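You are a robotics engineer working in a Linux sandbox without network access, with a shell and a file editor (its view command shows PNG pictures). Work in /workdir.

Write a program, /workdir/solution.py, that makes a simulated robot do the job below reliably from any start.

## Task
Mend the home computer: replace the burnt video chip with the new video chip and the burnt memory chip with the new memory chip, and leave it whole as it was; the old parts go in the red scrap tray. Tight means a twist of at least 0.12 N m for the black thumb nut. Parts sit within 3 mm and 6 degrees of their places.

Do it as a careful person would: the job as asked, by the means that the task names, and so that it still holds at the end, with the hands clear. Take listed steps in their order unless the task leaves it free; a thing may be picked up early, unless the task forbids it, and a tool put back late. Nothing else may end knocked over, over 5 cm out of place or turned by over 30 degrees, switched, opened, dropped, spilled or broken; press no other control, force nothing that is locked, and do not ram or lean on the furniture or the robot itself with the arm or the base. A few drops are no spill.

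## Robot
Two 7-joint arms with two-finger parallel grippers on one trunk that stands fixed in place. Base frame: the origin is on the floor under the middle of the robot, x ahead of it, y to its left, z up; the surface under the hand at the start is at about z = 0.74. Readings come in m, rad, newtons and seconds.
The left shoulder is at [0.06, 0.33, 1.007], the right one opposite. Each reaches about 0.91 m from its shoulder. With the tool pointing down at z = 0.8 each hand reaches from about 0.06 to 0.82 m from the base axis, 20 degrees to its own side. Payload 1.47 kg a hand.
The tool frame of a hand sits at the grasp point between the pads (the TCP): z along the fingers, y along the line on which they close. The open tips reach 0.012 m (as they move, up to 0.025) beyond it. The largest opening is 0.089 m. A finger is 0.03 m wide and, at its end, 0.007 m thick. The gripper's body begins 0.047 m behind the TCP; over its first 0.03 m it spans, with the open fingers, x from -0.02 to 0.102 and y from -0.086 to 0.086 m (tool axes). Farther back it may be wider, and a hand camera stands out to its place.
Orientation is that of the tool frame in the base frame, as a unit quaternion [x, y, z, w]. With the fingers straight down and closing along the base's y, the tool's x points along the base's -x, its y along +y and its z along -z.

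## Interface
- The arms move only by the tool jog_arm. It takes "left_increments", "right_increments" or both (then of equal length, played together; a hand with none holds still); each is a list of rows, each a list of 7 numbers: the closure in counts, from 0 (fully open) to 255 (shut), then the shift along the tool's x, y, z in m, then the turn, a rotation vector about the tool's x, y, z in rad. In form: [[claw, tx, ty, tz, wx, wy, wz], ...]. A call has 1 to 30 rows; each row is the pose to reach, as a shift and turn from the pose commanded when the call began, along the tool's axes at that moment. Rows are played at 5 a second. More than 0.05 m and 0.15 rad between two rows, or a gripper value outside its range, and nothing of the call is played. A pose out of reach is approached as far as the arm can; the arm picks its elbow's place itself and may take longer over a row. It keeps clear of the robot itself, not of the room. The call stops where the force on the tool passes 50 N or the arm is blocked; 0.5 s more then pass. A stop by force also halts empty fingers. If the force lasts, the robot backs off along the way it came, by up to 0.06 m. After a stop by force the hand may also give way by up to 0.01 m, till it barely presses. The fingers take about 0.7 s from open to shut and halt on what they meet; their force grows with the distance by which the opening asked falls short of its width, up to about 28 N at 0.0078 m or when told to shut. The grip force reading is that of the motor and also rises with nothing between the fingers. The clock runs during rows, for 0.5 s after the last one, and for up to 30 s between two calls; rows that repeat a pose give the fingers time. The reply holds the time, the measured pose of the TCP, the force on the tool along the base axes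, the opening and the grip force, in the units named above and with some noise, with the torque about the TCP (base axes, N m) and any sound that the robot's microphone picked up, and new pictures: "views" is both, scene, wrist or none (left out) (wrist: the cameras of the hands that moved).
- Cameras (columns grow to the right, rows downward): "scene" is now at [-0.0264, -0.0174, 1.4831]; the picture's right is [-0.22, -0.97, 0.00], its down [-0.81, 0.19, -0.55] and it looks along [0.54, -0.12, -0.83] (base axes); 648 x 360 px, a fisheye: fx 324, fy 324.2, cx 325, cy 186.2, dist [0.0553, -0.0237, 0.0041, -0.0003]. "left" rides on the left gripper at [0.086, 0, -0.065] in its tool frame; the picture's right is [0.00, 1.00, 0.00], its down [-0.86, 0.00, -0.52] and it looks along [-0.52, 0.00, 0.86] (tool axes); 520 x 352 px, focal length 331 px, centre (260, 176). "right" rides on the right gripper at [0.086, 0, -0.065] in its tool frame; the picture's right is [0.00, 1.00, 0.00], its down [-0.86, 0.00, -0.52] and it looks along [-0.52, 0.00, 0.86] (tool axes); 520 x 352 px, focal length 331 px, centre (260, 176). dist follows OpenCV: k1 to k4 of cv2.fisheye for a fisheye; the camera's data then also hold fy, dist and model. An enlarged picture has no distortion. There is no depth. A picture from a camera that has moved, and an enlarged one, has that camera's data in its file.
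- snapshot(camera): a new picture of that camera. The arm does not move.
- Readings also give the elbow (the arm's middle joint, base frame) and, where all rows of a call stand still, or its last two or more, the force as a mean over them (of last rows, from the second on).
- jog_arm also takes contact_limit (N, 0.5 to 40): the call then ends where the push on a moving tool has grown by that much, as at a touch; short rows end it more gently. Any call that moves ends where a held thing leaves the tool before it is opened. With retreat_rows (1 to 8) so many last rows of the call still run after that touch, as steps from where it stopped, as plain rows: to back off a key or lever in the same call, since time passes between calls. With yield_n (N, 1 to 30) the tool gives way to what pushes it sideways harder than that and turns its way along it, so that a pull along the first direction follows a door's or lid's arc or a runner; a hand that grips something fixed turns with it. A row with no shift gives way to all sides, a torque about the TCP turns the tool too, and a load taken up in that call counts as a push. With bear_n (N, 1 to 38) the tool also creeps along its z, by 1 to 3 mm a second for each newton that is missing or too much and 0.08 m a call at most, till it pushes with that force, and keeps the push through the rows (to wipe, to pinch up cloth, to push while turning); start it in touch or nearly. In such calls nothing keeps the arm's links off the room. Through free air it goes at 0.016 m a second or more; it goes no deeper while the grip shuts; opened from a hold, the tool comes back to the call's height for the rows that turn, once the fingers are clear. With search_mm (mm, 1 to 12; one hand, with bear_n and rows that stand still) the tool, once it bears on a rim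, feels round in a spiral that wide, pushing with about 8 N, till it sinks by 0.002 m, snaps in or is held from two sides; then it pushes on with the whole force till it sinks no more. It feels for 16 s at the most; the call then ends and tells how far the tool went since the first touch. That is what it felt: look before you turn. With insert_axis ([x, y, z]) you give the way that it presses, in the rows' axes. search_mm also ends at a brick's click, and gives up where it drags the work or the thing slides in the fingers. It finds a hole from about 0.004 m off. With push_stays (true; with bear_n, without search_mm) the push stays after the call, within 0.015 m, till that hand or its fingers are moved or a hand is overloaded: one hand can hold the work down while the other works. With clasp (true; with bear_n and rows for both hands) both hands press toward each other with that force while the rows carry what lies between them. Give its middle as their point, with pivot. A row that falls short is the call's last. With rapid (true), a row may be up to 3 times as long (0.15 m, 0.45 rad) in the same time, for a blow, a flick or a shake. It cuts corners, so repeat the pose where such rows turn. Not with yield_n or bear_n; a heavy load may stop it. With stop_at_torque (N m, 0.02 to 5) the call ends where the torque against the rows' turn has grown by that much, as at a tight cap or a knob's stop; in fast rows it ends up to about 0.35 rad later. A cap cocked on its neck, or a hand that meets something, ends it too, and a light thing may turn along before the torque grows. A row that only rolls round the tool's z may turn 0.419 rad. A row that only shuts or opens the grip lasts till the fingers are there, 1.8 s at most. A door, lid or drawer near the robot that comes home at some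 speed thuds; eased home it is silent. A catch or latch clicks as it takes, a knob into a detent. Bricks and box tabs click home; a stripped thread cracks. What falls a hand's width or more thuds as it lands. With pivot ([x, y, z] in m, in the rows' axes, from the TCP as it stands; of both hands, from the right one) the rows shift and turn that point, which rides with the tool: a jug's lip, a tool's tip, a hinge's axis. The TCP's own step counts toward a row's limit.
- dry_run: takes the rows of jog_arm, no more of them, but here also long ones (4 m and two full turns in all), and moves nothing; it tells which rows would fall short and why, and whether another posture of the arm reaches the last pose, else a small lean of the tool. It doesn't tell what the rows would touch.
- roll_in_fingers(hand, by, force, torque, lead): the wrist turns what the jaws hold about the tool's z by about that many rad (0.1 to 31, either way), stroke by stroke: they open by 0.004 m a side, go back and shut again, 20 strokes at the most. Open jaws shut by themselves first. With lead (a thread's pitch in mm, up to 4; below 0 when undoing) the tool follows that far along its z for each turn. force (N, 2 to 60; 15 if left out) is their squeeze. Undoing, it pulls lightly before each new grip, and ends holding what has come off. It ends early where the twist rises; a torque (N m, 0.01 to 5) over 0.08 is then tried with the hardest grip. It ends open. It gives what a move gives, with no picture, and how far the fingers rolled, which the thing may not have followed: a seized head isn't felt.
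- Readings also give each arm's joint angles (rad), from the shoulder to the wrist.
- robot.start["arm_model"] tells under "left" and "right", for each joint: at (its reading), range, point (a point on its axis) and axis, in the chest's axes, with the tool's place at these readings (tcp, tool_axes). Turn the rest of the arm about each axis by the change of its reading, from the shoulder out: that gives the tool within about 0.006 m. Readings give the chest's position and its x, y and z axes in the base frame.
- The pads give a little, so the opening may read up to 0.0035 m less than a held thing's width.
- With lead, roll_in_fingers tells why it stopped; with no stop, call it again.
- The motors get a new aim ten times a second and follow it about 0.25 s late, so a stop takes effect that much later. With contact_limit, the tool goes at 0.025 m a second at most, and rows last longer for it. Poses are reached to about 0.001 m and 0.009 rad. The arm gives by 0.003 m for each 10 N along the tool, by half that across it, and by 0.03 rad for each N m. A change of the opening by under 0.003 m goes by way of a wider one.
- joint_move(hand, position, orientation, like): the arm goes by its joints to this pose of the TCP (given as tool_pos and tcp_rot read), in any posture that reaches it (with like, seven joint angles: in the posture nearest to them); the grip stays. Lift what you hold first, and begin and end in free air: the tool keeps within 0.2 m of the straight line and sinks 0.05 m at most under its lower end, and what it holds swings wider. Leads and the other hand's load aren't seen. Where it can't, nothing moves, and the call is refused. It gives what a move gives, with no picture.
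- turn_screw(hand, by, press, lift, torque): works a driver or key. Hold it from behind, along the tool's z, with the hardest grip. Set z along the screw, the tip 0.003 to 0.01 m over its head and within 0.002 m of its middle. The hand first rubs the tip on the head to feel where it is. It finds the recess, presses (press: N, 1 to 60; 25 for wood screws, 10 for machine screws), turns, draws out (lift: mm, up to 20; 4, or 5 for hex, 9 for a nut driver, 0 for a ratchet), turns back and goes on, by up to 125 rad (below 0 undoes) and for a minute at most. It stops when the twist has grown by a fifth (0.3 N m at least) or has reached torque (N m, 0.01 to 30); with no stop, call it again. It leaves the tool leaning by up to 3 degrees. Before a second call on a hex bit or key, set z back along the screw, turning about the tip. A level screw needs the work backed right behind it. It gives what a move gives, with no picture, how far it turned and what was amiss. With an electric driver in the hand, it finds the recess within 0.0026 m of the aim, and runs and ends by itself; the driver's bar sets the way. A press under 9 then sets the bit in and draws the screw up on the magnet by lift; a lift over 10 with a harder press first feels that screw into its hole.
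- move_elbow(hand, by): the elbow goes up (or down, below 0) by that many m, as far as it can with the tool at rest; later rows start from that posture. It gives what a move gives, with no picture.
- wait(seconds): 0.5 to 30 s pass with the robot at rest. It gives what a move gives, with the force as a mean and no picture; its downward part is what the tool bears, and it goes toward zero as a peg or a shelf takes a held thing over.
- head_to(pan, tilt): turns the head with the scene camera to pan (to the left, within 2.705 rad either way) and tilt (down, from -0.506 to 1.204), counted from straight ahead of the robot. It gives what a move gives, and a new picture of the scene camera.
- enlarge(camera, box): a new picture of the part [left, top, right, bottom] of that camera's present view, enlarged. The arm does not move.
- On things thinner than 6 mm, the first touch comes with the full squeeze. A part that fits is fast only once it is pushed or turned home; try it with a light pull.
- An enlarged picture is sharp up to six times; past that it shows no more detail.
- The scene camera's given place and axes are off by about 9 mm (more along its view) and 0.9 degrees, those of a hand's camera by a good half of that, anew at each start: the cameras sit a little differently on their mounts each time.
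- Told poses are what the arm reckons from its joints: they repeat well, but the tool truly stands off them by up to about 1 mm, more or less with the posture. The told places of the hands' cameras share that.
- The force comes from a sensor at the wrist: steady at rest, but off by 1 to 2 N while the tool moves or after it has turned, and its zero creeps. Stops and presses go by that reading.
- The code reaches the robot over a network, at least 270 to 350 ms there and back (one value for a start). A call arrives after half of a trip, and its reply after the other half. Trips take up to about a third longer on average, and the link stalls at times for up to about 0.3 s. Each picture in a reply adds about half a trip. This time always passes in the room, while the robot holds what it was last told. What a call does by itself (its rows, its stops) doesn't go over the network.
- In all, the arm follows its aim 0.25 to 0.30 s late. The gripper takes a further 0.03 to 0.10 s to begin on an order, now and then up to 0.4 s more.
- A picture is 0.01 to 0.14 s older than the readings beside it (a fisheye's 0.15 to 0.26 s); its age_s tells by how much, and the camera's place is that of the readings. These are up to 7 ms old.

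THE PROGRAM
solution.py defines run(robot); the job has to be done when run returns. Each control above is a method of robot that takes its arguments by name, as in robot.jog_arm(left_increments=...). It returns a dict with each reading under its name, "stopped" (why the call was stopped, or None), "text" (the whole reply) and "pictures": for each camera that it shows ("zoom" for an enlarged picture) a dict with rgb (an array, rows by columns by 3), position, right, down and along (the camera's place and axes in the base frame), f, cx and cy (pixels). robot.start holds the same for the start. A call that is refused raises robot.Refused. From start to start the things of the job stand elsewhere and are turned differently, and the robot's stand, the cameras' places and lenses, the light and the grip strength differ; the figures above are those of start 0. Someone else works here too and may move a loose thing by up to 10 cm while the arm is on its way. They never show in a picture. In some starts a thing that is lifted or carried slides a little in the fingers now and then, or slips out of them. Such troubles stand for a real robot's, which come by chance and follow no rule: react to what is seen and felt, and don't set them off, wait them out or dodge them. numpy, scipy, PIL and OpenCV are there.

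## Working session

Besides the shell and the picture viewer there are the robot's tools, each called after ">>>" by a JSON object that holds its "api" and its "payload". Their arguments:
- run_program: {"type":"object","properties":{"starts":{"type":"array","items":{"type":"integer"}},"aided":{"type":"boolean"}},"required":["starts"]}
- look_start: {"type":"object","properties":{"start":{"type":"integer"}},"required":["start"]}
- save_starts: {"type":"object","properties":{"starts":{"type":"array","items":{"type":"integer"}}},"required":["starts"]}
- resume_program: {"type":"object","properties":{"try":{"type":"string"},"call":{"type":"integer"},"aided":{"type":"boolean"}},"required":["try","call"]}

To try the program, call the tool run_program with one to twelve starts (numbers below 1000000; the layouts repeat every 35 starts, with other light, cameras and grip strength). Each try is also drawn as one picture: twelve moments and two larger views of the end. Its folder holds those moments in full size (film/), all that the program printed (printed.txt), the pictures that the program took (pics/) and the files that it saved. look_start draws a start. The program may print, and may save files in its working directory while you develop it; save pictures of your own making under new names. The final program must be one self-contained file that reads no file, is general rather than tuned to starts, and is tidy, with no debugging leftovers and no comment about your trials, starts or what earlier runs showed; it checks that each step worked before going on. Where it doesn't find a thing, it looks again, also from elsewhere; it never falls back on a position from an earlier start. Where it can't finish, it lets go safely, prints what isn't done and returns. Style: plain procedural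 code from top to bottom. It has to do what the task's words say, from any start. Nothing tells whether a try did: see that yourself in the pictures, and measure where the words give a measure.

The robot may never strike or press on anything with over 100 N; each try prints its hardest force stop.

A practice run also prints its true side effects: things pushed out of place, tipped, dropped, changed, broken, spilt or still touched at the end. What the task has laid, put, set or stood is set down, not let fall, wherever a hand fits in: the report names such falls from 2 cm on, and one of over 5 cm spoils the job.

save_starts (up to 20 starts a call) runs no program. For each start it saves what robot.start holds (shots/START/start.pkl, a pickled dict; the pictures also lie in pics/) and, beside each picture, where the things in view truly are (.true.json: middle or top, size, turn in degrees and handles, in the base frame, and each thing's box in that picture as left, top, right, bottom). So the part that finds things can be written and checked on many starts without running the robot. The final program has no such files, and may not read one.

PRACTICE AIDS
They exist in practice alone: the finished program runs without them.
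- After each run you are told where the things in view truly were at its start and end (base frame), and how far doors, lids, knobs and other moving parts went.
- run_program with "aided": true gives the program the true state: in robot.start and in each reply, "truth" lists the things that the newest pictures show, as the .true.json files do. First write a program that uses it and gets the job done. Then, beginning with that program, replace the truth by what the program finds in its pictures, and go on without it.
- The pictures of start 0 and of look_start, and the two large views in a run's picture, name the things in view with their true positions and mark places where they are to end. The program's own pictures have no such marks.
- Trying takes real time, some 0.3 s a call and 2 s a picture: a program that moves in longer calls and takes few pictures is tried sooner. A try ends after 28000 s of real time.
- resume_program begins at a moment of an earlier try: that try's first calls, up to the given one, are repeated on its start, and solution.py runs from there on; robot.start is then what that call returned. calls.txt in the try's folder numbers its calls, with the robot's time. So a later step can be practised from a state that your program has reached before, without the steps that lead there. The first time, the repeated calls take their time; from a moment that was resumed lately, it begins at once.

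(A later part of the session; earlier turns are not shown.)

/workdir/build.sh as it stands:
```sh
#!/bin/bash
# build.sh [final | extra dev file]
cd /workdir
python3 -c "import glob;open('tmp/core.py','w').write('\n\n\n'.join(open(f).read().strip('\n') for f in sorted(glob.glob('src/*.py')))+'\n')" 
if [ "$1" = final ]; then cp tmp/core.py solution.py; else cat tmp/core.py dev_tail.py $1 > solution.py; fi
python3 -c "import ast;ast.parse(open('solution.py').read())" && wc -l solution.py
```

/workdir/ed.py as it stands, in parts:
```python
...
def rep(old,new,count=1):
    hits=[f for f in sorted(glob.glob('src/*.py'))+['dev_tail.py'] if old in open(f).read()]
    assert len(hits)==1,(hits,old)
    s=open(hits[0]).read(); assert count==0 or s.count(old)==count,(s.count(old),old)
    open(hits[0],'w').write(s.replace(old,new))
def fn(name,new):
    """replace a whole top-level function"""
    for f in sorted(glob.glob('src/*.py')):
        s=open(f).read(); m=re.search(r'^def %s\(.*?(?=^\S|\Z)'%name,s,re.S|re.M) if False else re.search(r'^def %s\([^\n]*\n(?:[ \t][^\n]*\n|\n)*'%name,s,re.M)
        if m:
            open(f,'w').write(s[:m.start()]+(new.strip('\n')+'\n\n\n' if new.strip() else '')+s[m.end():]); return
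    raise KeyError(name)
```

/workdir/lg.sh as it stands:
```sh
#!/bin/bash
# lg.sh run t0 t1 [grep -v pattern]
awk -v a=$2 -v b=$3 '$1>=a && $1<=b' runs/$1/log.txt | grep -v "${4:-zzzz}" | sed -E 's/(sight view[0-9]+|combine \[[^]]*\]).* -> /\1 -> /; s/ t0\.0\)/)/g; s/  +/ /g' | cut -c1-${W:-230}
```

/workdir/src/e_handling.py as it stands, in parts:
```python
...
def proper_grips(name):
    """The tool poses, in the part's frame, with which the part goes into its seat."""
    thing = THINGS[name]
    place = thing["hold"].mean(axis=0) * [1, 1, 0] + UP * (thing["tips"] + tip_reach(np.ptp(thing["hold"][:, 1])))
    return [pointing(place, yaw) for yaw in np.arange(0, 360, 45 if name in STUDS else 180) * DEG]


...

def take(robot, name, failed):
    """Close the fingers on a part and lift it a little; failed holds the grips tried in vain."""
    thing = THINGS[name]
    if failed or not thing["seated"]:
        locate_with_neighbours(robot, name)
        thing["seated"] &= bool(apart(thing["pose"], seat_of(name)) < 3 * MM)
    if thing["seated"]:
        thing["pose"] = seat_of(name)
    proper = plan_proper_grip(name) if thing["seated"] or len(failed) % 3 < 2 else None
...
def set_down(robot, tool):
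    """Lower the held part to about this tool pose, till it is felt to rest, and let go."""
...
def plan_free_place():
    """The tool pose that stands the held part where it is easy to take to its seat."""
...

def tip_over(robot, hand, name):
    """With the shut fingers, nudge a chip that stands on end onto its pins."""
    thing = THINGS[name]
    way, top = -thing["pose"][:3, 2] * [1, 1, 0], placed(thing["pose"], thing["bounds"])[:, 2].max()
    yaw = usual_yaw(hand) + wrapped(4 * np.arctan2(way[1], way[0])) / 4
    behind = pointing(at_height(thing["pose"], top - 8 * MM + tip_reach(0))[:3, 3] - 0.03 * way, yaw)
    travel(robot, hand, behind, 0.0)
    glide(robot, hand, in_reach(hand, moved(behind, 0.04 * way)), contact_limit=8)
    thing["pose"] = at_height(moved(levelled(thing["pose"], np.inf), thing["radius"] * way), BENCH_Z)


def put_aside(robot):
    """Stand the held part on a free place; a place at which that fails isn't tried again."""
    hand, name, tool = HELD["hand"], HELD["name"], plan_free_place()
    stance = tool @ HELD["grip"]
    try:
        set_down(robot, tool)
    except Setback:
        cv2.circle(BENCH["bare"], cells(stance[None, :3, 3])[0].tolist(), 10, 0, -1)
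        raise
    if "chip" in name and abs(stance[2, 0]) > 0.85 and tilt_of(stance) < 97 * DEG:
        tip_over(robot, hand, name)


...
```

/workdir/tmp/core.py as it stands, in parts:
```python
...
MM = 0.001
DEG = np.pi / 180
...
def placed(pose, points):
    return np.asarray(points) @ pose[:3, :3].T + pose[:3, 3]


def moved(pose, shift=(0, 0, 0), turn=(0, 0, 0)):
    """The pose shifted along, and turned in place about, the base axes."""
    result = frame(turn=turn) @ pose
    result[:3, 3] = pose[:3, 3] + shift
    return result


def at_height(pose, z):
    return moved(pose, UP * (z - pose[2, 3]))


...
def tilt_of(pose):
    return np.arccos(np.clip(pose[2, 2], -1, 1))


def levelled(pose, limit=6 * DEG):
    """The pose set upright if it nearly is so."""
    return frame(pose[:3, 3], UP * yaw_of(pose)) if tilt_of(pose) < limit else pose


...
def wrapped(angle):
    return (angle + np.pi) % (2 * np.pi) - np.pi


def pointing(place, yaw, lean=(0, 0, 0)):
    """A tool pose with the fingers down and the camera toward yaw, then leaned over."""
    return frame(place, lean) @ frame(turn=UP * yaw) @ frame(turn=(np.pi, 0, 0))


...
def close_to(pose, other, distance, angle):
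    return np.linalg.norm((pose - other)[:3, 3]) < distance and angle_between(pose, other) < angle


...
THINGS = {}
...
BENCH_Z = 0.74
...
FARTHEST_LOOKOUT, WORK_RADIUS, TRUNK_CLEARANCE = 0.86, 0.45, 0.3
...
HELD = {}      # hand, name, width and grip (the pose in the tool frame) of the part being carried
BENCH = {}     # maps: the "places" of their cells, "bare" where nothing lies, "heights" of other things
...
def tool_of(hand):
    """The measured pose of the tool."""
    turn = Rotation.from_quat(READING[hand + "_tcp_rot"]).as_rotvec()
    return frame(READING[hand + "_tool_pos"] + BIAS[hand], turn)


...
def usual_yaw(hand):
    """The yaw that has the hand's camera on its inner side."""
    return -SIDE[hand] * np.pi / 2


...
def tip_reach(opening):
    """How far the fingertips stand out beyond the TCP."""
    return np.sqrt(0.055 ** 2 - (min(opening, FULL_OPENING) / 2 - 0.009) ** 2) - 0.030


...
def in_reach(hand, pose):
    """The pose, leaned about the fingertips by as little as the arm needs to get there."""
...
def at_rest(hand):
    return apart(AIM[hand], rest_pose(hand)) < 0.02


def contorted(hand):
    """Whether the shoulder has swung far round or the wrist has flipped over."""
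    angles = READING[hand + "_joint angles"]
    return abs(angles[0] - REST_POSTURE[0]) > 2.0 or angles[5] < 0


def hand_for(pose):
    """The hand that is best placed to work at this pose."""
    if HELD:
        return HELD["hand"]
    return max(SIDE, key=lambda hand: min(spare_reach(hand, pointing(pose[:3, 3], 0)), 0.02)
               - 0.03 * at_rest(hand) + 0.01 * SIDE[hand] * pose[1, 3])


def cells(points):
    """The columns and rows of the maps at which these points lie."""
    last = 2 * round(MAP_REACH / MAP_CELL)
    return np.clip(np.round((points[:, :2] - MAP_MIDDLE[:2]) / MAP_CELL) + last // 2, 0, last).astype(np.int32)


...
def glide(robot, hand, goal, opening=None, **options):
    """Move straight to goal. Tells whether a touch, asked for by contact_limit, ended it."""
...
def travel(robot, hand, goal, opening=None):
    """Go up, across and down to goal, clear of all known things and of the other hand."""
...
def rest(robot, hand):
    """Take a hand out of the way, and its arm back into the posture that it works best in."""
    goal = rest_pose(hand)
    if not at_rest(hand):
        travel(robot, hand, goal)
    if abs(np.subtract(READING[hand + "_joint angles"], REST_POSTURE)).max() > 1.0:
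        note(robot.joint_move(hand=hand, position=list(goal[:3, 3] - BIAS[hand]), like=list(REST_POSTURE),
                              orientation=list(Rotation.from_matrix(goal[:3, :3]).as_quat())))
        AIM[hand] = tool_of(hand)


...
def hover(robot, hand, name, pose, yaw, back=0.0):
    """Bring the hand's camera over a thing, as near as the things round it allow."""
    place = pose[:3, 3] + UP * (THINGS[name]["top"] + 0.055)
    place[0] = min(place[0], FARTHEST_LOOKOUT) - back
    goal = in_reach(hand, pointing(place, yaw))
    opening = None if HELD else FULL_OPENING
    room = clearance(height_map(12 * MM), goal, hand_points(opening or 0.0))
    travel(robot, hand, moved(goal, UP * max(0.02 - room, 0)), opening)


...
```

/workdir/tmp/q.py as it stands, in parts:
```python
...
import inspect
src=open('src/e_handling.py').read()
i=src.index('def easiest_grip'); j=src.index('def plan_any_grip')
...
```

View /workdir/tmp/a.png

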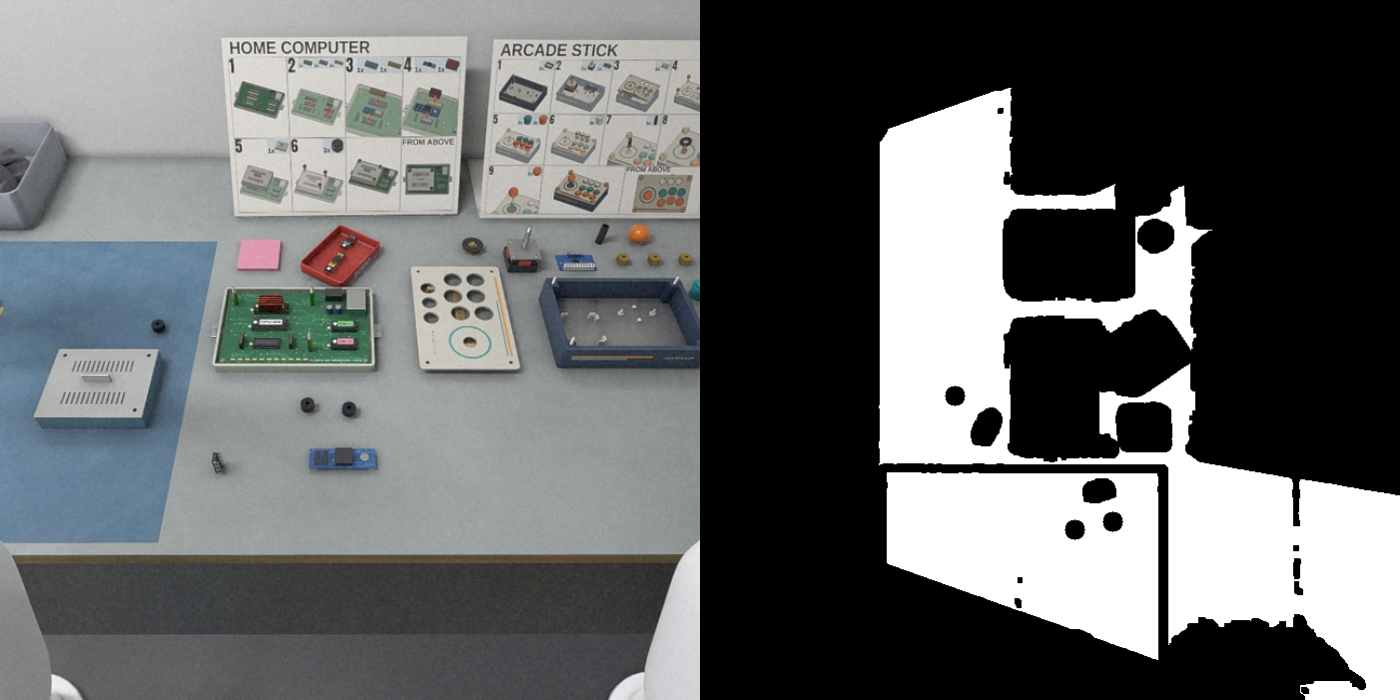

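```bash
cd /workdir && cat > tmp/e.py <<'E'
from ed import *
rep("place[0] = min(place[0], FARTHEST_LOOKOUT) - back","place[0] = np.clip(place[0], TRUNK_CLEARANCE, FARTHEST_LOOKOUT) - back")
rep('''    if not at_rest(hand):
        travel(robot, hand, goal)
    if abs(np.subtract''','''    try:
        if not at_rest(hand):
            travel(robot, hand, goal)
    except Setback:
        if not (contorted(hand) and close_to(tool_of(hand), goal, 0.12, 45 * DEG)):
            raise
    if abs(np.subtract''')
s=open('src/e_handling.py').read()
i=s.index('def tip_over'); j=s.index('def put_aside')
s=s[:i]+s[j:]
s=s.replace('''def take(robot, name, failed):''','''def tip_over(robot, name):
    """With the shut fingers, nudge a chip that stands on end onto its pins."""
    thing = THINGS[name]
    hand = hand_for(thing["pose"])
    way, top = -thing["pose"][:3, 2] * [1, 1, 0], placed(thing["pose"], thing["bounds"])[:, 2].max()
    yaw = usual_yaw(hand) + wrapped(4 * np.arctan2(way[1], way[0])) / 4
    behind = pointing(at_height(thing["pose"], top - 8 * MM + tip_reach(0))[:3, 3] - 0.03 * way, yaw)
    travel(robot, hand, behind, 0.0)
    glide(robot, hand, in_reach(hand, moved(behind, 0.04 * way)), contact_limit=8)
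    thing.update(pose=at_height(moved(levelled(thing["pose"], np.inf), thing["radius"] * way), BENCH_Z), sure=False)


def on_end(name):
    pose = THINGS[name]["pose"]
    return "chip" in name and pose is not None and abs(pose[2, 0]) > 0.85 and tilt_of(pose) < 97 * DEG


def take(robot, name, failed):''')
open('src/e_handling.py','w').write(s)
rep('''    thing = THINGS[name]
    if failed or not thing["seated"]:''','''    thing = THINGS[name]
    if on_end(name):
        tip_over(robot, name)
    if failed or not thing["seated"]:''')
fn('put_aside','''def put_aside(robot):
    """Stand the held part on a free place; a place at which that fails isn't tried again."""
    tool = plan_free_place()
    place = (tool @ HELD["grip"])[None, :3, 3]
    try:
        set_down(robot, tool)
    except Setback:
        cv2.circle(BENCH["bare"], cells(place)[0].tolist(), 10, 0, -1)
        raise
''')
E
PYTHONPATH=. python3 tmp/e.py && ./build.sh x_slip.py && python3 lint.py; grep -n "def put_aside" -A14 src/e_handling.py
```

```text
1987 solution.py
match_pins unused {'score'}
[]
blank runs 0 'the computer is shut again.")\n'
279:def put_aside(robot):
280-    """Stand the held part on a free place; a place at which that fails isn't tried again."""
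281-    tool = plan_free_place()
282-    place = (tool @ HELD["grip"])[None, :3, 3]
283-    try:
284-        set_down(robot, tool)
285-    except Setback:
286-        cv2.circle(BENCH["bare"], cells(place)[0].tolist(), 10, 0, -1)
287-        raise
288-
289-
290-def plan_tray_place():
291-    """The tool pose that lays the held chip in the tray, tipped as little as reach allows.
292-
293-    The fingers, or at worst the chip, may come down on the chip that is already there.
```

>>> {"api": "run_program", "payload": {"starts": [81,99,175,176,177,178,179,180,181,182,183,184], "aided": true}}

```text
start 81: the program ran to its end; ended at 1788 s after 879 calls; force stops 0; side effects: none; picture: runs/035_start81/film.png
truly, at the start (base frame, m): tin shield middle [0.665, 0.118, 0.777], turned -90.0 degrees; new video chip middle [0.808, 0.184, 0.752], turned 56.0 degrees; new memory chip middle [0.788, 0.312, 0.745], turned 3.0 degrees; sound chip middle [0.627, 0.004, 0.758], turned -90.0 degrees; system chip middle [0.663, 0.004, 0.758], turned -90.0 degrees; black thumb nut middle [0.713, 0.18, 0.791], turned -90.0 degrees; black thumb nut middle [0.713, 0.056, 0.791], turned -90.0 degrees; black thumb nut middle [0.617, 0.056, 0.791], turned -90.0 degrees; scrap top [0.84, 0.015, 0.744], turned -90.0 degrees; control panel middle [0.69, -0.185, 0.753], turned 0.0 degrees; panel rest middle [0.69, -0.185, 0.746], turned 0.0 degrees
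truly, at the end (base frame, m): tin shield middle [0.666, 0.119, 0.777], turned -90.0 degrees; sound chip middle [0.627, 0.004, 0.758], turned -90.0 degrees; system chip middle [0.663, 0.004, 0.758], turned -90.0 degrees; black thumb nut middle [0.713, 0.18, 0.791], turned -161.0 degrees; black thumb nut middle [0.713, 0.056, 0.791], turned 119.0 degrees; black thumb nut middle [0.617, 0.056, 0.791], turned 167.0 degrees; scrap top [0.84, 0.015, 0.744], turned -90.0 degrees; yellow cloth middle [0.663, 0.655, 0.76], its own corners [[0.559, 0.698, 0.75], [0.601, 0.616, 0.741], [0.716, 0.566, 0.741], [0.685, 0.723, 0.742]], 23% lying open; arcade stick case middle [0.665, -0.43, 0.771], turned -90.0 degrees; encoder board middle [0.825, -0.405, 0.745], turned -90.0 degrees; ball top middle [0.885, -0.53, 0.756], turned 90.0 degrees; folded black t-shirt middle [0.502, 0.945, 0.754], turned -91.0 degrees; stall tray middle [0.555, 0.945, 0.754], turned -90.0 degrees; lever unit middle [0.825, -0.305, 0.781], turned -90.0 degrees; sticker box middle [0.815, 0.86, 0.755], turned -95.0 degrees
297 Setback: the far right nut slipped out of the fingers
475 Setback: the heat sink slipped out of the fingers
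762 Setback: the new video chip slipped out of the fingers
1053 Setback: the clock board slipped out of the fingers
1184 Setback: the new memory chip slipped out of the fingers
1788 Both chips are replaced and the computer is shut again.

start 99: the program ran to its end; ended at 1601 s after 790 calls; force stops 0; side effects: none; picture: runs/035_start99/film.png
truly, at the start (base frame, m): tin shield middle [0.615, 0.118, 0.777], turned -90.0 degrees; new video chip middle [0.477, 0.156, 0.745], turned -63.0 degrees; new memory chip middle [0.701, 0.28, 0.745], turned -17.0 degrees; sound chip middle [0.577, 0.004, 0.758], turned -90.0 degrees; system chip middle [0.613, 0.004, 0.758], turned -90.0 degrees; black thumb nut middle [0.663, 0.18, 0.791], turned -90.0 degrees; black thumb nut middle [0.663, 0.056, 0.791], turned -90.0 degrees; black thumb nut middle [0.567, 0.056, 0.791], turned -90.0 degrees; scrap top [0.777, 0.011, 0.744], turned -34.0 degrees; control panel middle [0.64, -0.185, 0.753], turned 0.0 degrees; panel rest middle [0.64, -0.185, 0.746], turned 0.0 degrees; arcade stick case middle [0.615, -0.43, 0.771], turned -90.0 degrees; lever unit middle [0.775, -0.305, 0.781], turned -90.0 degrees; chip pad middle [0.79, 0.155, 0.744], turned -90.0 degrees
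truly, at the end (base frame, m): tin shield middle [0.616, 0.118, 0.777], turned -90.0 degrees; new video chip middle [0.651, 0.122, 0.758], turned -90.0 degrees; sound chip middle [0.577, 0.004, 0.758], turned -90.0 degrees; system chip middle [0.613, 0.004, 0.758], turned -90.0 degrees; black thumb nut middle [0.663, 0.056, 0.791], turned -69.0 degrees; black thumb nut middle [0.567, 0.056, 0.791], turned 5.0 degrees; scrap top [0.777, 0.011, 0.744], turned -34.0 degrees; yellow cloth middle [0.613, 0.655, 0.76], its own corners [[0.509, 0.698, 0.75], [0.551, 0.616, 0.741], [0.666, 0.566, 0.741], [0.635, 0.723, 0.742]], 23% lying open; arcade stick case middle [0.615, -0.43, 0.771], turned -90.0 degrees; thumb nut middle [0.775, -0.54, 0.748], turned 90.0 degrees; ball top middle [0.835, -0.53, 0.756], turned 90.0 degrees; encoder board middle [0.775, -0.405, 0.745], turned -90.0 degrees; lever unit middle [0.775, -0.305, 0.781], turned -90.0 degrees; folded black t-shirt middle [0.442, 0.94, 0.775], turned -89.0 degrees; stall tray middle [0.505, 0.945, 0.754], turned -90.0 degrees
377 Setback: the near nut slipped out of the fingers
454 Setback: the shield slipped out of the fingers
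605 Setback: the burnt video chip slipped out of the fingers
613 Setback: no grip reaches the burnt video chip
813 Setback: the heat sink slipped out of the fingers
1007 Setback: the clock board slipped out of the fingers
1601 Not done: scrap the burnt video chip

start 175: the program ran to its end; ended at 1424 s after 733 calls; force stops 0; side effects: none; picture: runs/035_start175/film.png
truly, at the start (base frame, m): tin shield middle [0.665, 0.018, 0.777], turned -90.0 degrees; new video chip middle [0.53, -0.008, 0.745], turned -166.0 degrees; new memory chip middle [0.854, 0.099, 0.75], turned -134.0 degrees; sound chip middle [0.627, -0.096, 0.758], turned -90.0 degrees; system chip middle [0.663, -0.096, 0.758], turned -90.0 degrees; black thumb nut middle [0.713, 0.08, 0.791], turned -90.0 degrees; black thumb nut middle [0.713, -0.044, 0.791], turned -90.0 degrees; black thumb nut middle [0.617, -0.044, 0.791], turned -90.0 degrees; scrap top [0.814, -0.099, 0.744], turned -6.0 degrees; control panel middle [0.69, -0.285, 0.753], turned 0.0 degrees; panel rest middle [0.69, -0.285, 0.746], turned 0.0 degrees
truly, at the end (base frame, m): tin shield middle [0.665, 0.019, 0.777], turned -90.0 degrees; new video chip middle [0.701, 0.022, 0.758], turned -90.0 degrees; sound chip middle [0.627, -0.096, 0.758], turned -90.0 degrees; system chip middle [0.663, -0.096, 0.758], turned -90.0 degrees; black thumb nut middle [0.713, -0.044, 0.791], turned -158.0 degrees; black thumb nut middle [0.617, -0.044, 0.791], turned 125.0 degrees; burnt video chip middle [0.793, -0.09, 0.749], turned -138.0 degrees; scrap top [0.814, -0.099, 0.744], turned -6.0 degrees; yellow cloth middle [0.663, 0.555, 0.76], its own corners [[0.559, 0.598, 0.75], [0.601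, 0.516, 0.741], [0.716, 0.466, 0.741], [0.685, 0.623, 0.742]], 23% lying open; arcade stick case middle [0.665, -0.53, 0.771], turned -90.0 degrees; folded black t-shirt middle [0.492, 0.841, 0.775], turned -89.0 degrees; stall tray middle [0.555, 0.845, 0.754], turned -90.0 degrees; encoder board middle [0.825, -0.505, 0.745], turned -90.0 degrees; lever unit middle [0.825, -0.405, 0.781], turned -90.0 degrees; sticker box middle [0.815, 0.76, 0.755], turned -95.0 degrees; control panel middle [0.69, -0.285, 0.753], turned 0.0 degrees
552 Setback: the new video chip slipped out of the fingers
618 Setback: the heat sink slipped out of the fingers
848 Setback: the new memory chip slipped out of the fingers
1220 Setback: the near nut slipped out of the fingers
1251 Setback: the fingers missed the near nut
1424 Both chips are replaced and the computer is shut again.

start 176: the program ran to its end; ended at 992 s after 482 calls; force stops 0; side effects: none; picture: runs/035_start176/film.png
truly, at the start (base frame, m): tin shield middle [0.665, 0.068, 0.777], turned -90.0 degrees; new video chip middle [0.501, 0.001, 0.745], turned -175.0 degrees; new memory chip middle [0.735, 0.258, 0.745], turned -81.0 degrees; sound chip middle [0.627, -0.046, 0.758], turned -90.0 degrees; system chip middle [0.663, -0.046, 0.758], turned -90.0 degrees; black thumb nut middle [0.713, 0.13, 0.791], turned -90.0 degrees; black thumb nut middle [0.713, 0.006, 0.791], turned -90.0 degrees; black thumb nut middle [0.617, 0.006, 0.791], turned -90.0 degrees; scrap top [0.824, -0.019, 0.744], turned 15.0 degrees; control panel middle [0.69, -0.235, 0.753], turned 0.0 degrees; panel rest middle [0.69, -0.235, 0.746], turned 0.0 degrees
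truly, at the end (base frame, m): tin shield middle [0.664, 0.379, 0.764], turned -89.0 degrees; new video chip middle [0.701, 0.072, 0.758], turned -90.0 degrees; processor chip middle [0.666, 0.072, 0.758], turned -90.0 degrees; new memory chip middle [0.685, 0.139, 0.754], turned 0.0 degrees; sound chip middle [0.627, -0.046, 0.758], turned -90.0 degrees; system chip middle [0.663, -0.046, 0.758], turned -90.0 degrees; heat sink middle [0.701, 0.072, 0.767], turned 90.0 degrees; clock board middle [0.421, 0.057, 0.747], turned -90.0 degrees; black thumb nut middle [0.517, -0.067, 0.748], turned 36.0 degrees; black thumb nut middle [0.512, 0.08, 0.748], turned -105.0 degrees; burnt video chip middle [0.809, -0.027, 0.749], turned -45.0 degrees; scrap top [0.825, -0.019, 0.744], turned 15.0 degrees; yellow cloth middle [0.663, 0.605, 0.76], its own corners [[0.559, 0.648, 0.75], [0.602, 0.566, 0.741], [0.716, 0.516, 0.741], [0.685, 0.672, 0.742]], 23% lying open; arcade stick case middle [0.665, -0.48, 0.771], turned -90.0 degrees; encoder board middle [0.825, -0.455, 0.745], turned -90.0 degrees; folded black t-shirt middle [0.492, 0.89, 0.775], turned -89.0 degrees
406 Setback: the shield slipped out of the fingers
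479 Setback: the heat sink slipped out of the fingers
657 Setback: the new video chip slipped out of the fingers
854 Setback: the new memory chip slipped out of the fingers
873 Setback: the fingers missed the new memory chip
908 Setback: no grip reaches the new memory chip
991 Not done: fit the new memory chip

start 177: the program ran to its end; ended at 8306 s after 3617 calls; force stops 0; side effects: none; picture: runs/035_start177/film.png
truly, at the start (base frame, m): tin shield middle [0.615, 0.018, 0.777], turned -90.0 degrees; new video chip middle [0.834, 0.099, 0.748], turned -119.0 degrees; new memory chip middle [0.753, 0.054, 0.745], turned -127.0 degrees; sound chip middle [0.577, -0.096, 0.758], turned -90.0 degrees; system chip middle [0.613, -0.096, 0.758], turned -90.0 degrees; black thumb nut middle [0.663, 0.08, 0.791], turned -90.0 degrees; black thumb nut middle [0.663, -0.044, 0.791], turned -90.0 degrees; black thumb nut middle [0.567, -0.044, 0.791], turned -90.0 degrees; scrap top [0.79, -0.085, 0.744], turned -90.0 degrees; control panel middle [0.64, -0.285, 0.753], turned 0.0 degrees; panel rest middle [0.64, -0.285, 0.746], turned 0.0 degrees
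truly, at the end (base frame, m): tin shield middle [0.405, -0.158, 0.764], turned -90.0 degrees; new video chip middle [0.651, 0.022, 0.758], turned -90.0 degrees; processor chip middle [0.616, 0.022, 0.758], turned -90.0 degrees; new memory chip middle [0.624, 0.161, 0.758], turned -101.0 degrees; sound chip middle [0.577, -0.096, 0.758], turned -90.0 degrees; system chip middle [0.613, -0.096, 0.758], turned -90.0 degrees; heat sink middle [0.651, 0.022, 0.767], turned -90.0 degrees; clock board middle [0.489, 0.207, 0.755], turned -28.0 degrees; black thumb nut middle [0.664, 0.199, 0.748], turned -68.0 degrees; burnt video chip middle [0.79, -0.102, 0.749], turned -120.0 degrees; scrap top [0.79, -0.085, 0.744], turned -90.0 degrees; yellow cloth middle [0.613, 0.555, 0.76], its own corners [[0.509, 0.598, 0.75], [0.551, 0.516, 0.741], [0.666, 0.466, 0.741], [0.635, 0.623, 0.742]], 23% lying open; arcade stick case middle [0.615, -0.53, 0.771], turned -90.0 degrees; thumb nut middle [0.775, -0.585, 0.748], turned 90.0 degrees; thumb nut middle [0.775, -0.64, 0.748], turned 90.0 degrees; encoder board middle [0.775, -0.505, 0.745], turned -90.0 degrees
393 Setback: the shield slipped out of the fingers
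466 Setback: the heat sink slipped out of the fingers
648 Setback: the fingers missed the new video chip
662 Setback: no grip reaches the new video chip
767 Setback: the new video chip slipped out of the fingers
896 Setback: the clock board slipped out of the fingers
1191 Setback: the clock board is nowhere to be seen
1362 Setback: the new memory chip slipped out of the fingers
2351 Setback: the new memory chip is nowhere to be seen
8306 Not done: fit the new memory chip

start 178: the program ran to its end; ended at 1755 s after 830 calls; force stops 0; side effects: none; picture: runs/035_start178/film.png
truly, at the start (base frame, m): tin shield middle [0.565, 0.018, 0.777], turned -90.0 degrees; new video chip middle [0.696, 0.074, 0.748], turned 123.0 degrees; new memory chip middle [0.385, -0.014, 0.745], turned 155.0 degrees; sound chip middle [0.527, -0.096, 0.758], turned -90.0 degrees; system chip middle [0.563, -0.096, 0.758], turned -90.0 degrees; black thumb nut middle [0.613, 0.08, 0.791], turned -90.0 degrees; black thumb nut middle [0.613, -0.044, 0.791], turned -90.0 degrees; black thumb nut middle [0.517, -0.044, 0.791], turned -90.0 degrees; scrap top [0.74, -0.085, 0.744], turned -90.0 degrees; control panel middle [0.59, -0.285, 0.753], turned 0.0 degrees; panel rest middle [0.59, -0.285, 0.746], turned 0.0 degrees; red scrap tray middle [0.74, -0.085, 0.751], turned -90.0 degrees
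truly, at the end (base frame, m): tin shield middle [0.566, 0.018, 0.777], turned -90.0 degrees; sound chip middle [0.527, -0.096, 0.758], turned -90.0 degrees; system chip middle [0.563, -0.096, 0.758], turned -90.0 degrees; black thumb nut middle [0.613, 0.08, 0.791], turned -136.0 degrees; black thumb nut middle [0.517, -0.044, 0.791], turned -148.0 degrees; burnt video chip middle [0.741, -0.105, 0.749], turned -127.0 degrees; scrap top [0.74, -0.085, 0.744], turned -90.0 degrees; yellow cloth middle [0.563, 0.555, 0.76], its own corners [[0.459, 0.598, 0.75], [0.501, 0.516, 0.741], [0.616, 0.466, 0.741], [0.585, 0.623, 0.742]], 23% lying open; arcade stick case middle [0.565, -0.53, 0.771], turned -90.0 degrees; thumb nut middle [0.725, -0.585, 0.748], turned 90.0 degrees; thumb nut middle [0.725, -0.64, 0.748], turned 90.0 degrees; encoder board middle [0.725, -0.505, 0.745], turned -90.0 degrees; shaft sleeve middle [0.78, -0.56, 0.759], turned 90.0 degrees; ball top middle [0.785, -0.63, 0.756], turned 90.0 degrees; lever unit middle [0.725, -0.405, 0.781], turned -90.0 degrees; sticker box middle [0.715, 0.76, 0.755], turned -95.0 degrees
431 Setback: the heat sink slipped out of the fingers
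757 Setback: the heat sink is nowhere to be seen
973 Setback: the new video chip slipped out of the fingers
1000 Setback: the fingers missed the new video chip
1102 Setback: the fingers missed the clock board
1272 Setback: the clock board slipped out of the fingers
1363 Setback: the shield slipped out of the fingers
1755 Both chips are replaced and the computer is shut again.

start 179: the program ran to its end; ended at 1840 s after 935 calls; force stops 0; side effects: none; picture: runs/035_start179/film.png
truly, at the start (base frame, m): tin shield middle [0.615, 0.068, 0.777], turned -90.0 degrees; new video chip middle [0.698, 0.203, 0.745], turned -132.0 degrees; new memory chip middle [0.494, 0.096, 0.745], turned -22.0 degrees; sound chip middle [0.577, -0.046, 0.758], turned -90.0 degrees; system chip middle [0.613, -0.046, 0.758], turned -90.0 degrees; black thumb nut middle [0.663, 0.13, 0.791], turned -90.0 degrees; black thumb nut middle [0.663, 0.006, 0.791], turned -90.0 degrees; black thumb nut middle [0.567, 0.006, 0.791], turned -90.0 degrees; scrap top [0.79, -0.035, 0.744], turned -90.0 degrees; control panel middle [0.64, -0.235, 0.753], turned 0.0 degrees; panel rest middle [0.64, -0.235, 0.746], turned 0.0 degrees; red scrap tray middle [0.79, -0.035, 0.751], turned -90.0 degrees
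truly, at the end (base frame, m): tin shield middle [0.615, 0.068, 0.777], turned -90.0 degrees; new memory chip middle [0.58, 0.074, 0.758], turned -90.0 degrees; sound chip middle [0.577, -0.046, 0.758], turned -90.0 degrees; system chip middle [0.613, -0.046, 0.758], turned -90.0 degrees; black thumb nut middle [0.663, 0.006, 0.791], turned -106.0 degrees; black thumb nut middle [0.567, 0.006, 0.791], turned -166.0 degrees; burnt video chip middle [0.792, -0.051, 0.749], turned -150.0 degrees; scrap top [0.79, -0.035, 0.744], turned -90.0 degrees; yellow cloth middle [0.613, 0.605, 0.76], its own corners [[0.509, 0.648, 0.75], [0.551, 0.566, 0.741], [0.666, 0.516, 0.741], [0.635, 0.673, 0.742]], 23% lying open; arcade stick case middle [0.615, -0.48, 0.771], turned -90.0 degrees; thumb nut middle [0.775, -0.59, 0.748], turned 90.0 degrees; thumb nut middle [0.775, -0.535, 0.748], turned 90.0 degrees; encoder board middle [0.775, -0.455, 0.745], turned -90.0 degrees; ball top middle [0.835, -0.58, 0.756], turned 90.0 degrees; lever unit middle [0.775, -0.355, 0.781], turned -90.0 degrees; folded black t-shirt middle [0.442, 0.89, 0.775], turned -89.0 degrees
404 Setback: the shield slipped out of the fingers
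477 Setback: the heat sink slipped out of the fingers
674 Setback: the new video chip slipped out of the fingers
915 Setback: the heat sink needs a better grip
1087 Setback: the new memory chip slipped out of the fingers
1160 Setback: the clock board slipped out of the fingers
1367 Setback: the clock board needs a better grip
1840 Both chips are replaced and the computer is shut again.

start 180: the program ran to its end; ended at 1704 s after 1042 calls; force stops 0; side effects: none; picture: runs/035_start180/film.png
truly, at the start (base frame, m): tin shield middle [0.565, -0.032, 0.777], turned -90.0 degrees; new video chip middle [0.679, 0.104, 0.745], turned 103.0 degrees; new memory chip middle [0.643, -0.226, 0.745], turned 152.0 degrees; sound chip middle [0.527, -0.146, 0.758], turned -90.0 degrees; system chip middle [0.563, -0.146, 0.758], turned -90.0 degrees; black thumb nut middle [0.613, 0.03, 0.791], turned -90.0 degrees; black thumb nut middle [0.613, -0.094, 0.791], turned -90.0 degrees; black thumb nut middle [0.517, -0.094, 0.791], turned -90.0 degrees; scrap top [0.74, -0.135, 0.744], turned -90.0 degrees; control panel middle [0.59, -0.335, 0.753], turned 0.0 degrees; panel rest middle [0.59, -0.335, 0.746], turned 0.0 degrees
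truly, at the end (base frame, m): tin shield middle [0.49, 0.203, 0.764], turned 90.0 degrees; processor chip middle [0.566, -0.028, 0.758], turned -90.0 degrees; new memory chip middle [0.53, -0.026, 0.758], turned -90.0 degrees; sound chip middle [0.527, -0.146, 0.758], turned -90.0 degrees; system chip middle [0.563, -0.146, 0.758], turned -90.0 degrees; heat sink middle [0.601, -0.028, 0.767], turned -90.0 degrees; clock board middle [0.53, -0.026, 0.769], turned -90.0 degrees; black thumb nut middle [0.418, -0.08, 0.748], turned 55.0 degrees; black thumb nut middle [0.412, -0.019, 0.748], turned 154.0 degrees; burnt video chip middle [0.74, -0.117, 0.749], turned -120.0 degrees; burnt memory chip middle [0.75, -0.162, 0.749], turned -90.0 degrees; scrap top [0.74, -0.135, 0.744], turned -90.0 degrees; arcade stick case middle [0.565, -0.58, 0.771], turned -90.0 degrees; yellow cloth middle [0.563, 0.505, 0.76], its own corners [[0.459, 0.548, 0.75], [0.501, 0.466, 0.741], [0.616, 0.416, 0.741], [0.585, 0.573, 0.742]], 23% lying open; encoder board middle [0.725, -0.555, 0.745], turned -90.0 degrees; thumb nut middle [0.725, -0.635, 0.748], turned 90.0 degrees
564 Setback: the new video chip slipped out of the fingers
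657 Setback: the left arm did not get to its goal
870 Setback: the new memory chip slipped out of the fingers
1000 Setback: the clock board slipped out of the fingers
1064 Setback: the shield slipped out of the fingers
1226 Setback: the shield needs a better grip
1704 Not done: fit the shield

start 181: the program ran to its end; ended at 1483 s after 746 calls; force stops 0; side effects: none; picture: runs/035_start181/film.png
truly, at the start (base frame, m): tin shield middle [0.565, -0.082, 0.777], turned -90.0 degrees; new video chip middle [0.797, -0.069, 0.745], turned -82.0 degrees; new memory chip middle [0.699, -0.008, 0.752], turned 112.0 degrees; sound chip middle [0.527, -0.196, 0.758], turned -90.0 degrees; system chip middle [0.563, -0.196, 0.758], turned -90.0 degrees; black thumb nut middle [0.613, -0.02, 0.791], turned -90.0 degrees; black thumb nut middle [0.613, -0.144, 0.791], turned -90.0 degrees; black thumb nut middle [0.517, -0.144, 0.791], turned -90.0 degrees; scrap top [0.699, -0.223, 0.744], turned -86.0 degrees; control panel middle [0.59, -0.385, 0.753], turned 0.0 degrees; panel rest middle [0.59, -0.385, 0.746], turned 0.0 degrees; red scrap tray middle [0.699, -0.223, 0.751], turned -86.0 degrees; dust washer middle [0.76, -0.425, 0.751], turned 90.0 degrees; washer stand middle [0.76, -0.425, 0.747], turned 90.0 degrees; lever unit middle [0.725, -0.505, 0.781], turned -90.0 degrees; arcade stick case middle [0.565, -0.63, 0.771], turned -90.0 degrees
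truly, at the end (base frame, m): tin shield middle [0.566, -0.082, 0.777], turned -90.0 degrees; sound chip middle [0.527, -0.196, 0.758], turned -90.0 degrees; system chip middle [0.563, -0.196, 0.758], turned -90.0 degrees; black thumb nut middle [0.613, -0.02, 0.791], turned 63.0 degrees; black thumb nut middle [0.613, -0.144, 0.791], turned 139.0 degrees; black thumb nut middle [0.517, -0.144, 0.791], turned 128.0 degrees; burnt video chip middle [0.697, -0.196, 0.749], turned -135.0 degrees; scrap top [0.699, -0.223, 0.744], turned -86.0 degrees; arcade stick case middle [0.565, -0.63, 0.771], turned -90.0 degrees; yellow cloth middle [0.563, 0.455, 0.76], its own corners [[0.459, 0.498, 0.75], [0.501, 0.416, 0.741], [0.616, 0.366, 0.741], [0.585, 0.523, 0.742]], 23% lying open; encoder board middle [0.725, -0.605, 0.745], turned -90.0 degrees; lever unit middle [0.725, -0.505, 0.781], turned -90.0 degrees; sticker box middle [0.715, 0.66, 0.755], turned -95.0 degrees; control panel middle [0.59, -0.385, 0.753], turned 0.0 degrees; thumb nut middle [0.725, -0.685, 0.748], turned 90.0 degrees; stall tray middle [0.455, 0.745, 0.754], turned -90.0 degrees
430 Setback: the heat sink slipped out of the fingers
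654 Setback: the new video chip slipped out of the fingers
893 Setback: the new memory chip slipped out of the fingers
1482 Both chips are replaced and the computer is shut again.

start 182: the program ran to its end; ended at 1675 s after 849 calls; force stops 0; side effects: none; picture: runs/035_start182/film.png
truly, at the start (base frame, m): tin shield middle [0.665, 0.018, 0.777], turned -90.0 degrees; new video chip middle [0.789, 0.132, 0.745], turned 32.0 degrees; new memory chip middle [0.6, 0.15, 0.745], turned 76.0 degrees; sound chip middle [0.627, -0.096, 0.758], turned -90.0 degrees; system chip middle [0.663, -0.096, 0.758], turned -90.0 degrees; black thumb nut middle [0.713, 0.08, 0.791], turned -90.0 degrees; black thumb nut middle [0.713, -0.044, 0.791], turned -90.0 degrees; black thumb nut middle [0.617, -0.044, 0.791], turned -90.0 degrees; scrap top [0.84, -0.085, 0.744], turned -90.0 degrees; control panel middle [0.69, -0.285, 0.753], turned 0.0 degrees; panel rest middle [0.69, -0.285, 0.746], turned 0.0 degrees; arcade stick case middle [0.665, -0.53, 0.771], turned -90.0 degrees
truly, at the end (base frame, m): tin shield middle [0.665, 0.017, 0.777], turned -90.0 degrees; sound chip middle [0.627, -0.096, 0.758], turned -90.0 degrees; system chip middle [0.663, -0.096, 0.758], turned -90.0 degrees; black thumb nut middle [0.713, -0.044, 0.791], turned -162.0 degrees; black thumb nut middle [0.617, -0.044, 0.791], turned 126.0 degrees; scrap top [0.84, -0.085, 0.744], turned -90.0 degrees; yellow cloth middle [0.663, 0.555, 0.76], its own corners [[0.559, 0.598, 0.75], [0.602, 0.516, 0.741], [0.716, 0.466, 0.741], [0.685, 0.622, 0.742]], 23% lying open; arcade stick case middle [0.665, -0.53, 0.771], turned -90.0 degrees; folded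 black t-shirt middle [0.492, 0.84, 0.775], turned -89.0 degrees; thumb nut middle [0.825, -0.64, 0.748], turned 90.0 degrees; folded black t-shirt middle [0.502, 0.844, 0.754], turned -91.0 degrees; stall tray middle [0.555, 0.845, 0.754], turned -90.0 degrees; encoder board middle [0.825, -0.505, 0.745], turned -90.0 degrees; lever unit middle [0.825, -0.405, 0.781], turned -90.0 degrees; sticker box middle [0.815, 0.76, 0.755], turned -95.0 degrees; control panel middle [0.69, -0.285, 0.753], turned 0.0 degrees
398 Setback: the shield slipped out of the fingers
466 Setback: the heat sink slipped out of the fingers
679 Setback: the new video chip slipped out of the fingers
896 Setback: the clock board slipped out of the fingers
1022 Setback: the new memory chip slipped out of the fingers
1283 Setback: the fingers missed the far left nut
1675 Both chips are replaced and the computer is shut again.

start 183: the program ran to its end; ended at 2708 s after 1254 calls; force stops 0; side effects: none; picture: runs/035_start183/film.png
truly, at the start (base frame, m): tin shield middle [0.565, 0.118, 0.777], turned -90.0 degrees; new video chip middle [0.788, 0.218, 0.745], turned -140.0 degrees; new memory chip middle [0.697, 0.109, 0.748], turned -164.0 degrees; sound chip middle [0.527, 0.004, 0.758], turned -90.0 degrees; system chip middle [0.563, 0.004, 0.758], turned -90.0 degrees; black thumb nut middle [0.613, 0.18, 0.791], turned -90.0 degrees; black thumb nut middle [0.613, 0.056, 0.791], turned -90.0 degrees; black thumb nut middle [0.517, 0.056, 0.791], turned -90.0 degrees; scrap top [0.74, 0.015, 0.744], turned -90.0 degrees; control panel middle [0.59, -0.185, 0.753], turned 0.0 degrees; panel rest middle [0.59, -0.185, 0.746], turned 0.0 degrees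; arcade stick case middle [0.565, -0.43, 0.771], turned -90.0 degrees; lever unit middle [0.725, -0.305, 0.781], turned -90.0 degrees; dust washer middle [0.76, -0.225, 0.751], turned 90.0 degrees; washer stand middle [0.76, -0.225, 0.747], turned 90.0 degrees; red scrap tray middle [0.74, 0.015, 0.751], turned -90.0 degrees
truly, at the end (base frame, m): tin shield middle [0.566, 0.119, 0.777], turned -90.0 degrees; sound chip middle [0.527, 0.004, 0.758], turned -90.0 degrees; system chip middle [0.563, 0.004, 0.758], turned -90.0 degrees; black thumb nut middle [0.613, 0.056, 0.791], turned -120.0 degrees; black thumb nut middle [0.517, 0.056, 0.791], turned -144.0 degrees; burnt video chip middle [0.739, -0.01, 0.749], turned -164.0 degrees; scrap top [0.74, 0.015, 0.744], turned -90.0 degrees; yellow cloth middle [0.563, 0.655, 0.76], its own corners [[0.459, 0.698, 0.75], [0.501, 0.616, 0.741], [0.616, 0.566, 0.741], [0.585, 0.723, 0.742]], 23% lying open; arcade stick case middle [0.565, -0.43, 0.771], turned -90.0 degrees; thumb nut middle [0.725, -0.54, 0.748], turned 90.0 degrees; ball top middle [0.785, -0.53, 0.756], turned 90.0 degrees; encoder board middle [0.725, -0.405, 0.745], turned -90.0 degrees; lever unit middle [0.725, -0.305, 0.781], turned -90.0 degrees; sticker box middle [0.715, 0.86, 0.755], turned -95.0 degrees; arcade stick leaflet middle [0.939, -0.46, 0.873], turned -90.0 degrees; stall tray middle [0.455, 0.945, 0.754], turned -90.0 degrees
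406 Setback: the shield slipped out of the fingers
471 Setback: the fingers met something on their way to the shield
675 Setback: the new video chip slipped out of the fingers
877 Setback: the heat sink slipped out of the fingers
1048 Setback: the clock board slipped out of the fingers
1181 Setback: the burnt memory chip slipped out of the fingers
1508 Setback: the burnt memory chip is not in the tray
1585 Setback: the fingers missed the burnt memory chip
1851 Setback: the right arm did not get to its goal
2006 Setback: the new memory chip slipped out of the fingers
2121 Setback: the fingers missed the new memory chip
2708 Not done: scrap the burnt memory chip

start 184: the program ran to its end; ended at 1244 s after 494 calls; force stops 0; side effects: none; picture: runs/035_start184/film.png
truly, at the start (base frame, m): tin shield middle [0.615, -0.032, 0.777], turned -90.0 degrees; new video chip middle [0.82, -0.016, 0.748], turned -89.0 degrees; new memory chip middle [0.719, 0.172, 0.745], turned -60.0 degrees; sound chip middle [0.577, -0.146, 0.758], turned -90.0 degrees; system chip middle [0.613, -0.146, 0.758], turned -90.0 degrees; black thumb nut middle [0.663, 0.03, 0.791], turned -90.0 degrees; black thumb nut middle [0.663, -0.094, 0.791], turned -90.0 degrees; black thumb nut middle [0.567, -0.094, 0.791], turned -90.0 degrees; scrap top [0.79, -0.135, 0.744], turned -90.0 degrees; control panel middle [0.64, -0.335, 0.753], turned 0.0 degrees; panel rest middle [0.64, -0.335, 0.746], turned 0.0 degrees
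truly, at the end (base frame, m): tin shield middle [0.405, 0.323, 0.764], turned -150.0 degrees; processor chip middle [0.616, -0.028, 0.758], turned -90.0 degrees; sound chip middle [0.577, -0.146, 0.758], turned -90.0 degrees; system chip middle [0.613, -0.146, 0.758], turned -90.0 degrees; heat sink middle [0.534, 0.15, 0.749], turned -90.0 degrees; clock board middle [0.58, -0.026, 0.769], turned -90.0 degrees; black thumb nut middle [0.468, -0.095, 0.748], turned 141.0 degrees; black thumb nut middle [0.463, -0.033, 0.748], turned 62.0 degrees; burnt video chip middle [0.79, -0.153, 0.749], turned -150.0 degrees; scrap top [0.79, -0.135, 0.744], turned -90.0 degrees; arcade stick case middle [0.615, -0.58, 0.771], turned -90.0 degrees; yellow cloth middle [0.613, 0.505, 0.76], its own corners [[0.509, 0.548, 0.75], [0.551, 0.466, 0.741], [0.666, 0.416, 0.741], [0.635, 0.573, 0.742]], 23% lying open; folded black t-shirt middle [0.442, 0.79, 0.775], turned -89.0 degrees; encoder board middle [0.775, -0.555, 0.745], turned -90.0 degrees; thumb nut middle [0.775, -0.635, 0.748], turned 90.0 degrees; stall tray middle [0.505, 0.795, 0.754], turned -90.0 degrees
415 Setback: the shield slipped out of the fingers
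587 Setback: the heat sink slipped out of the fingers
728 Setback: no grip reaches the new video chip
1244 Not done: fit the new video chip
```

```bash
cd /workdir; for s in 81 99 175 176 177 178 179 180 181 182 183 184; do tail -1 runs/035_start$s/log.txt; done; W=220 ./lg.sh 035_start184 640 860 "sight\|combine"
```

```text
1788.2  END real 1783 pictures 95
1600.8  END real 1629 pictures 96
1423.9  END real 1353 pictures 71
 991.4  END real 1103 pictures 56
8305.7  END real 9187 pictures 882
1755.2  END real 1840 pictures 107
1839.6  END real 1782 pictures 90
1703.7  END real 1568 pictures 80
1482.5  END real 1495 pictures 82
1674.8  END real 1608 pictures 89
2708.3  END real 2727 pictures 167
1243.6  END real 1629 pictures 92
 645.3 examine scrap tray (790.5 -137.1 740.0 y-90.0) False -> (790.4 -134.4 740.0 y-89.7) T[[ 790 -135 751] y-90.0 t0 z[0.74, 0.762]] 
 645.3 plan_proper_grip burnt video chip -> [right (651.1 -27.8 781.6 y90.2 t-0.0) 0.0160 0.0260] 
 659.2 take burnt video chip [..] -> None (0.3 -0.1 29.0 y179.8 t-0.3) op 0.016 
 665.4 examine scrap tray (790.4 -134.4 740.0 y-89.7) True -> (789.8 -135.0 740.0 y-89.9) T[[ 790 -135 751] y-90.0 t0 z[0.74, 0.762]] 
 665.4 plan_tray_place -> (787.0 -154.7 775.8 y30.0 t-7.0) 
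 678.0 set_down (787.0 -154.7 775.8 y30.0 t-7.0) -> None 
 690.1 examine burnt video chip (790.2 -153.0 744.0 y-149.8) False -> (790.2 -153.1 744.0 y-149.7) T[[ 790 -153 749] y-150.0 t0 z[0.744, 0.753]] 
 690.1 >>> fit new video chip call 282 real 869
 705.4 examine new video chip (238.5 -273.1 740.0 y-90.0) False -> None cpu4.2
 728.0 examine_pins new video chip (238.5 -273.1 740.0 y-90.0) -> (216.4 -256.4 741.7 y125.3 t-53.9) cpu16.3
 728.0 plan_proper_grip new video chip -> None 
 728.0 PRINT Setback: no grip reaches the new video chip
 728.0 >>> fit new video chip call 306 real 953
 761.5 examine new video chip (216.4 -256.4 741.7 y125.3 t-53.9) False -> None cpu4.2
 779.0 examine_pins new video chip (216.4 -256.4 741.7 y125.3 t-53.9) -> (178.8 -326.6 715.8 y79.6 t-57.1) cpu12.8
 779.0 plan_proper_grip new video chip -> None 
 779.0 PRINT Setback: no grip reaches the new video chip
 779.0 >>> fit new video chip call 322 real 1023
 807.2 examine new video chip (178.8 -326.6 715.8 y79.6 t-57.1) False -> None cpu4.0
 826.1 examine_pins new video chip (178.8 -326.6 715.8 y79.6 t-57.1) -> (140.7 -332.6 696.1 y88.1 t-49.6) cpu14.0
 826.1 plan_proper_grip new video chip -> None 
 826.1 PRINT Setback: no grip reaches the new video chip
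 826.1 >>> fit new video chip call 341 real 1111
 856.7 examine new video chip (140.7 -332.6 696.1 y88.1 t-49.6) False -> None cpu4.1
```

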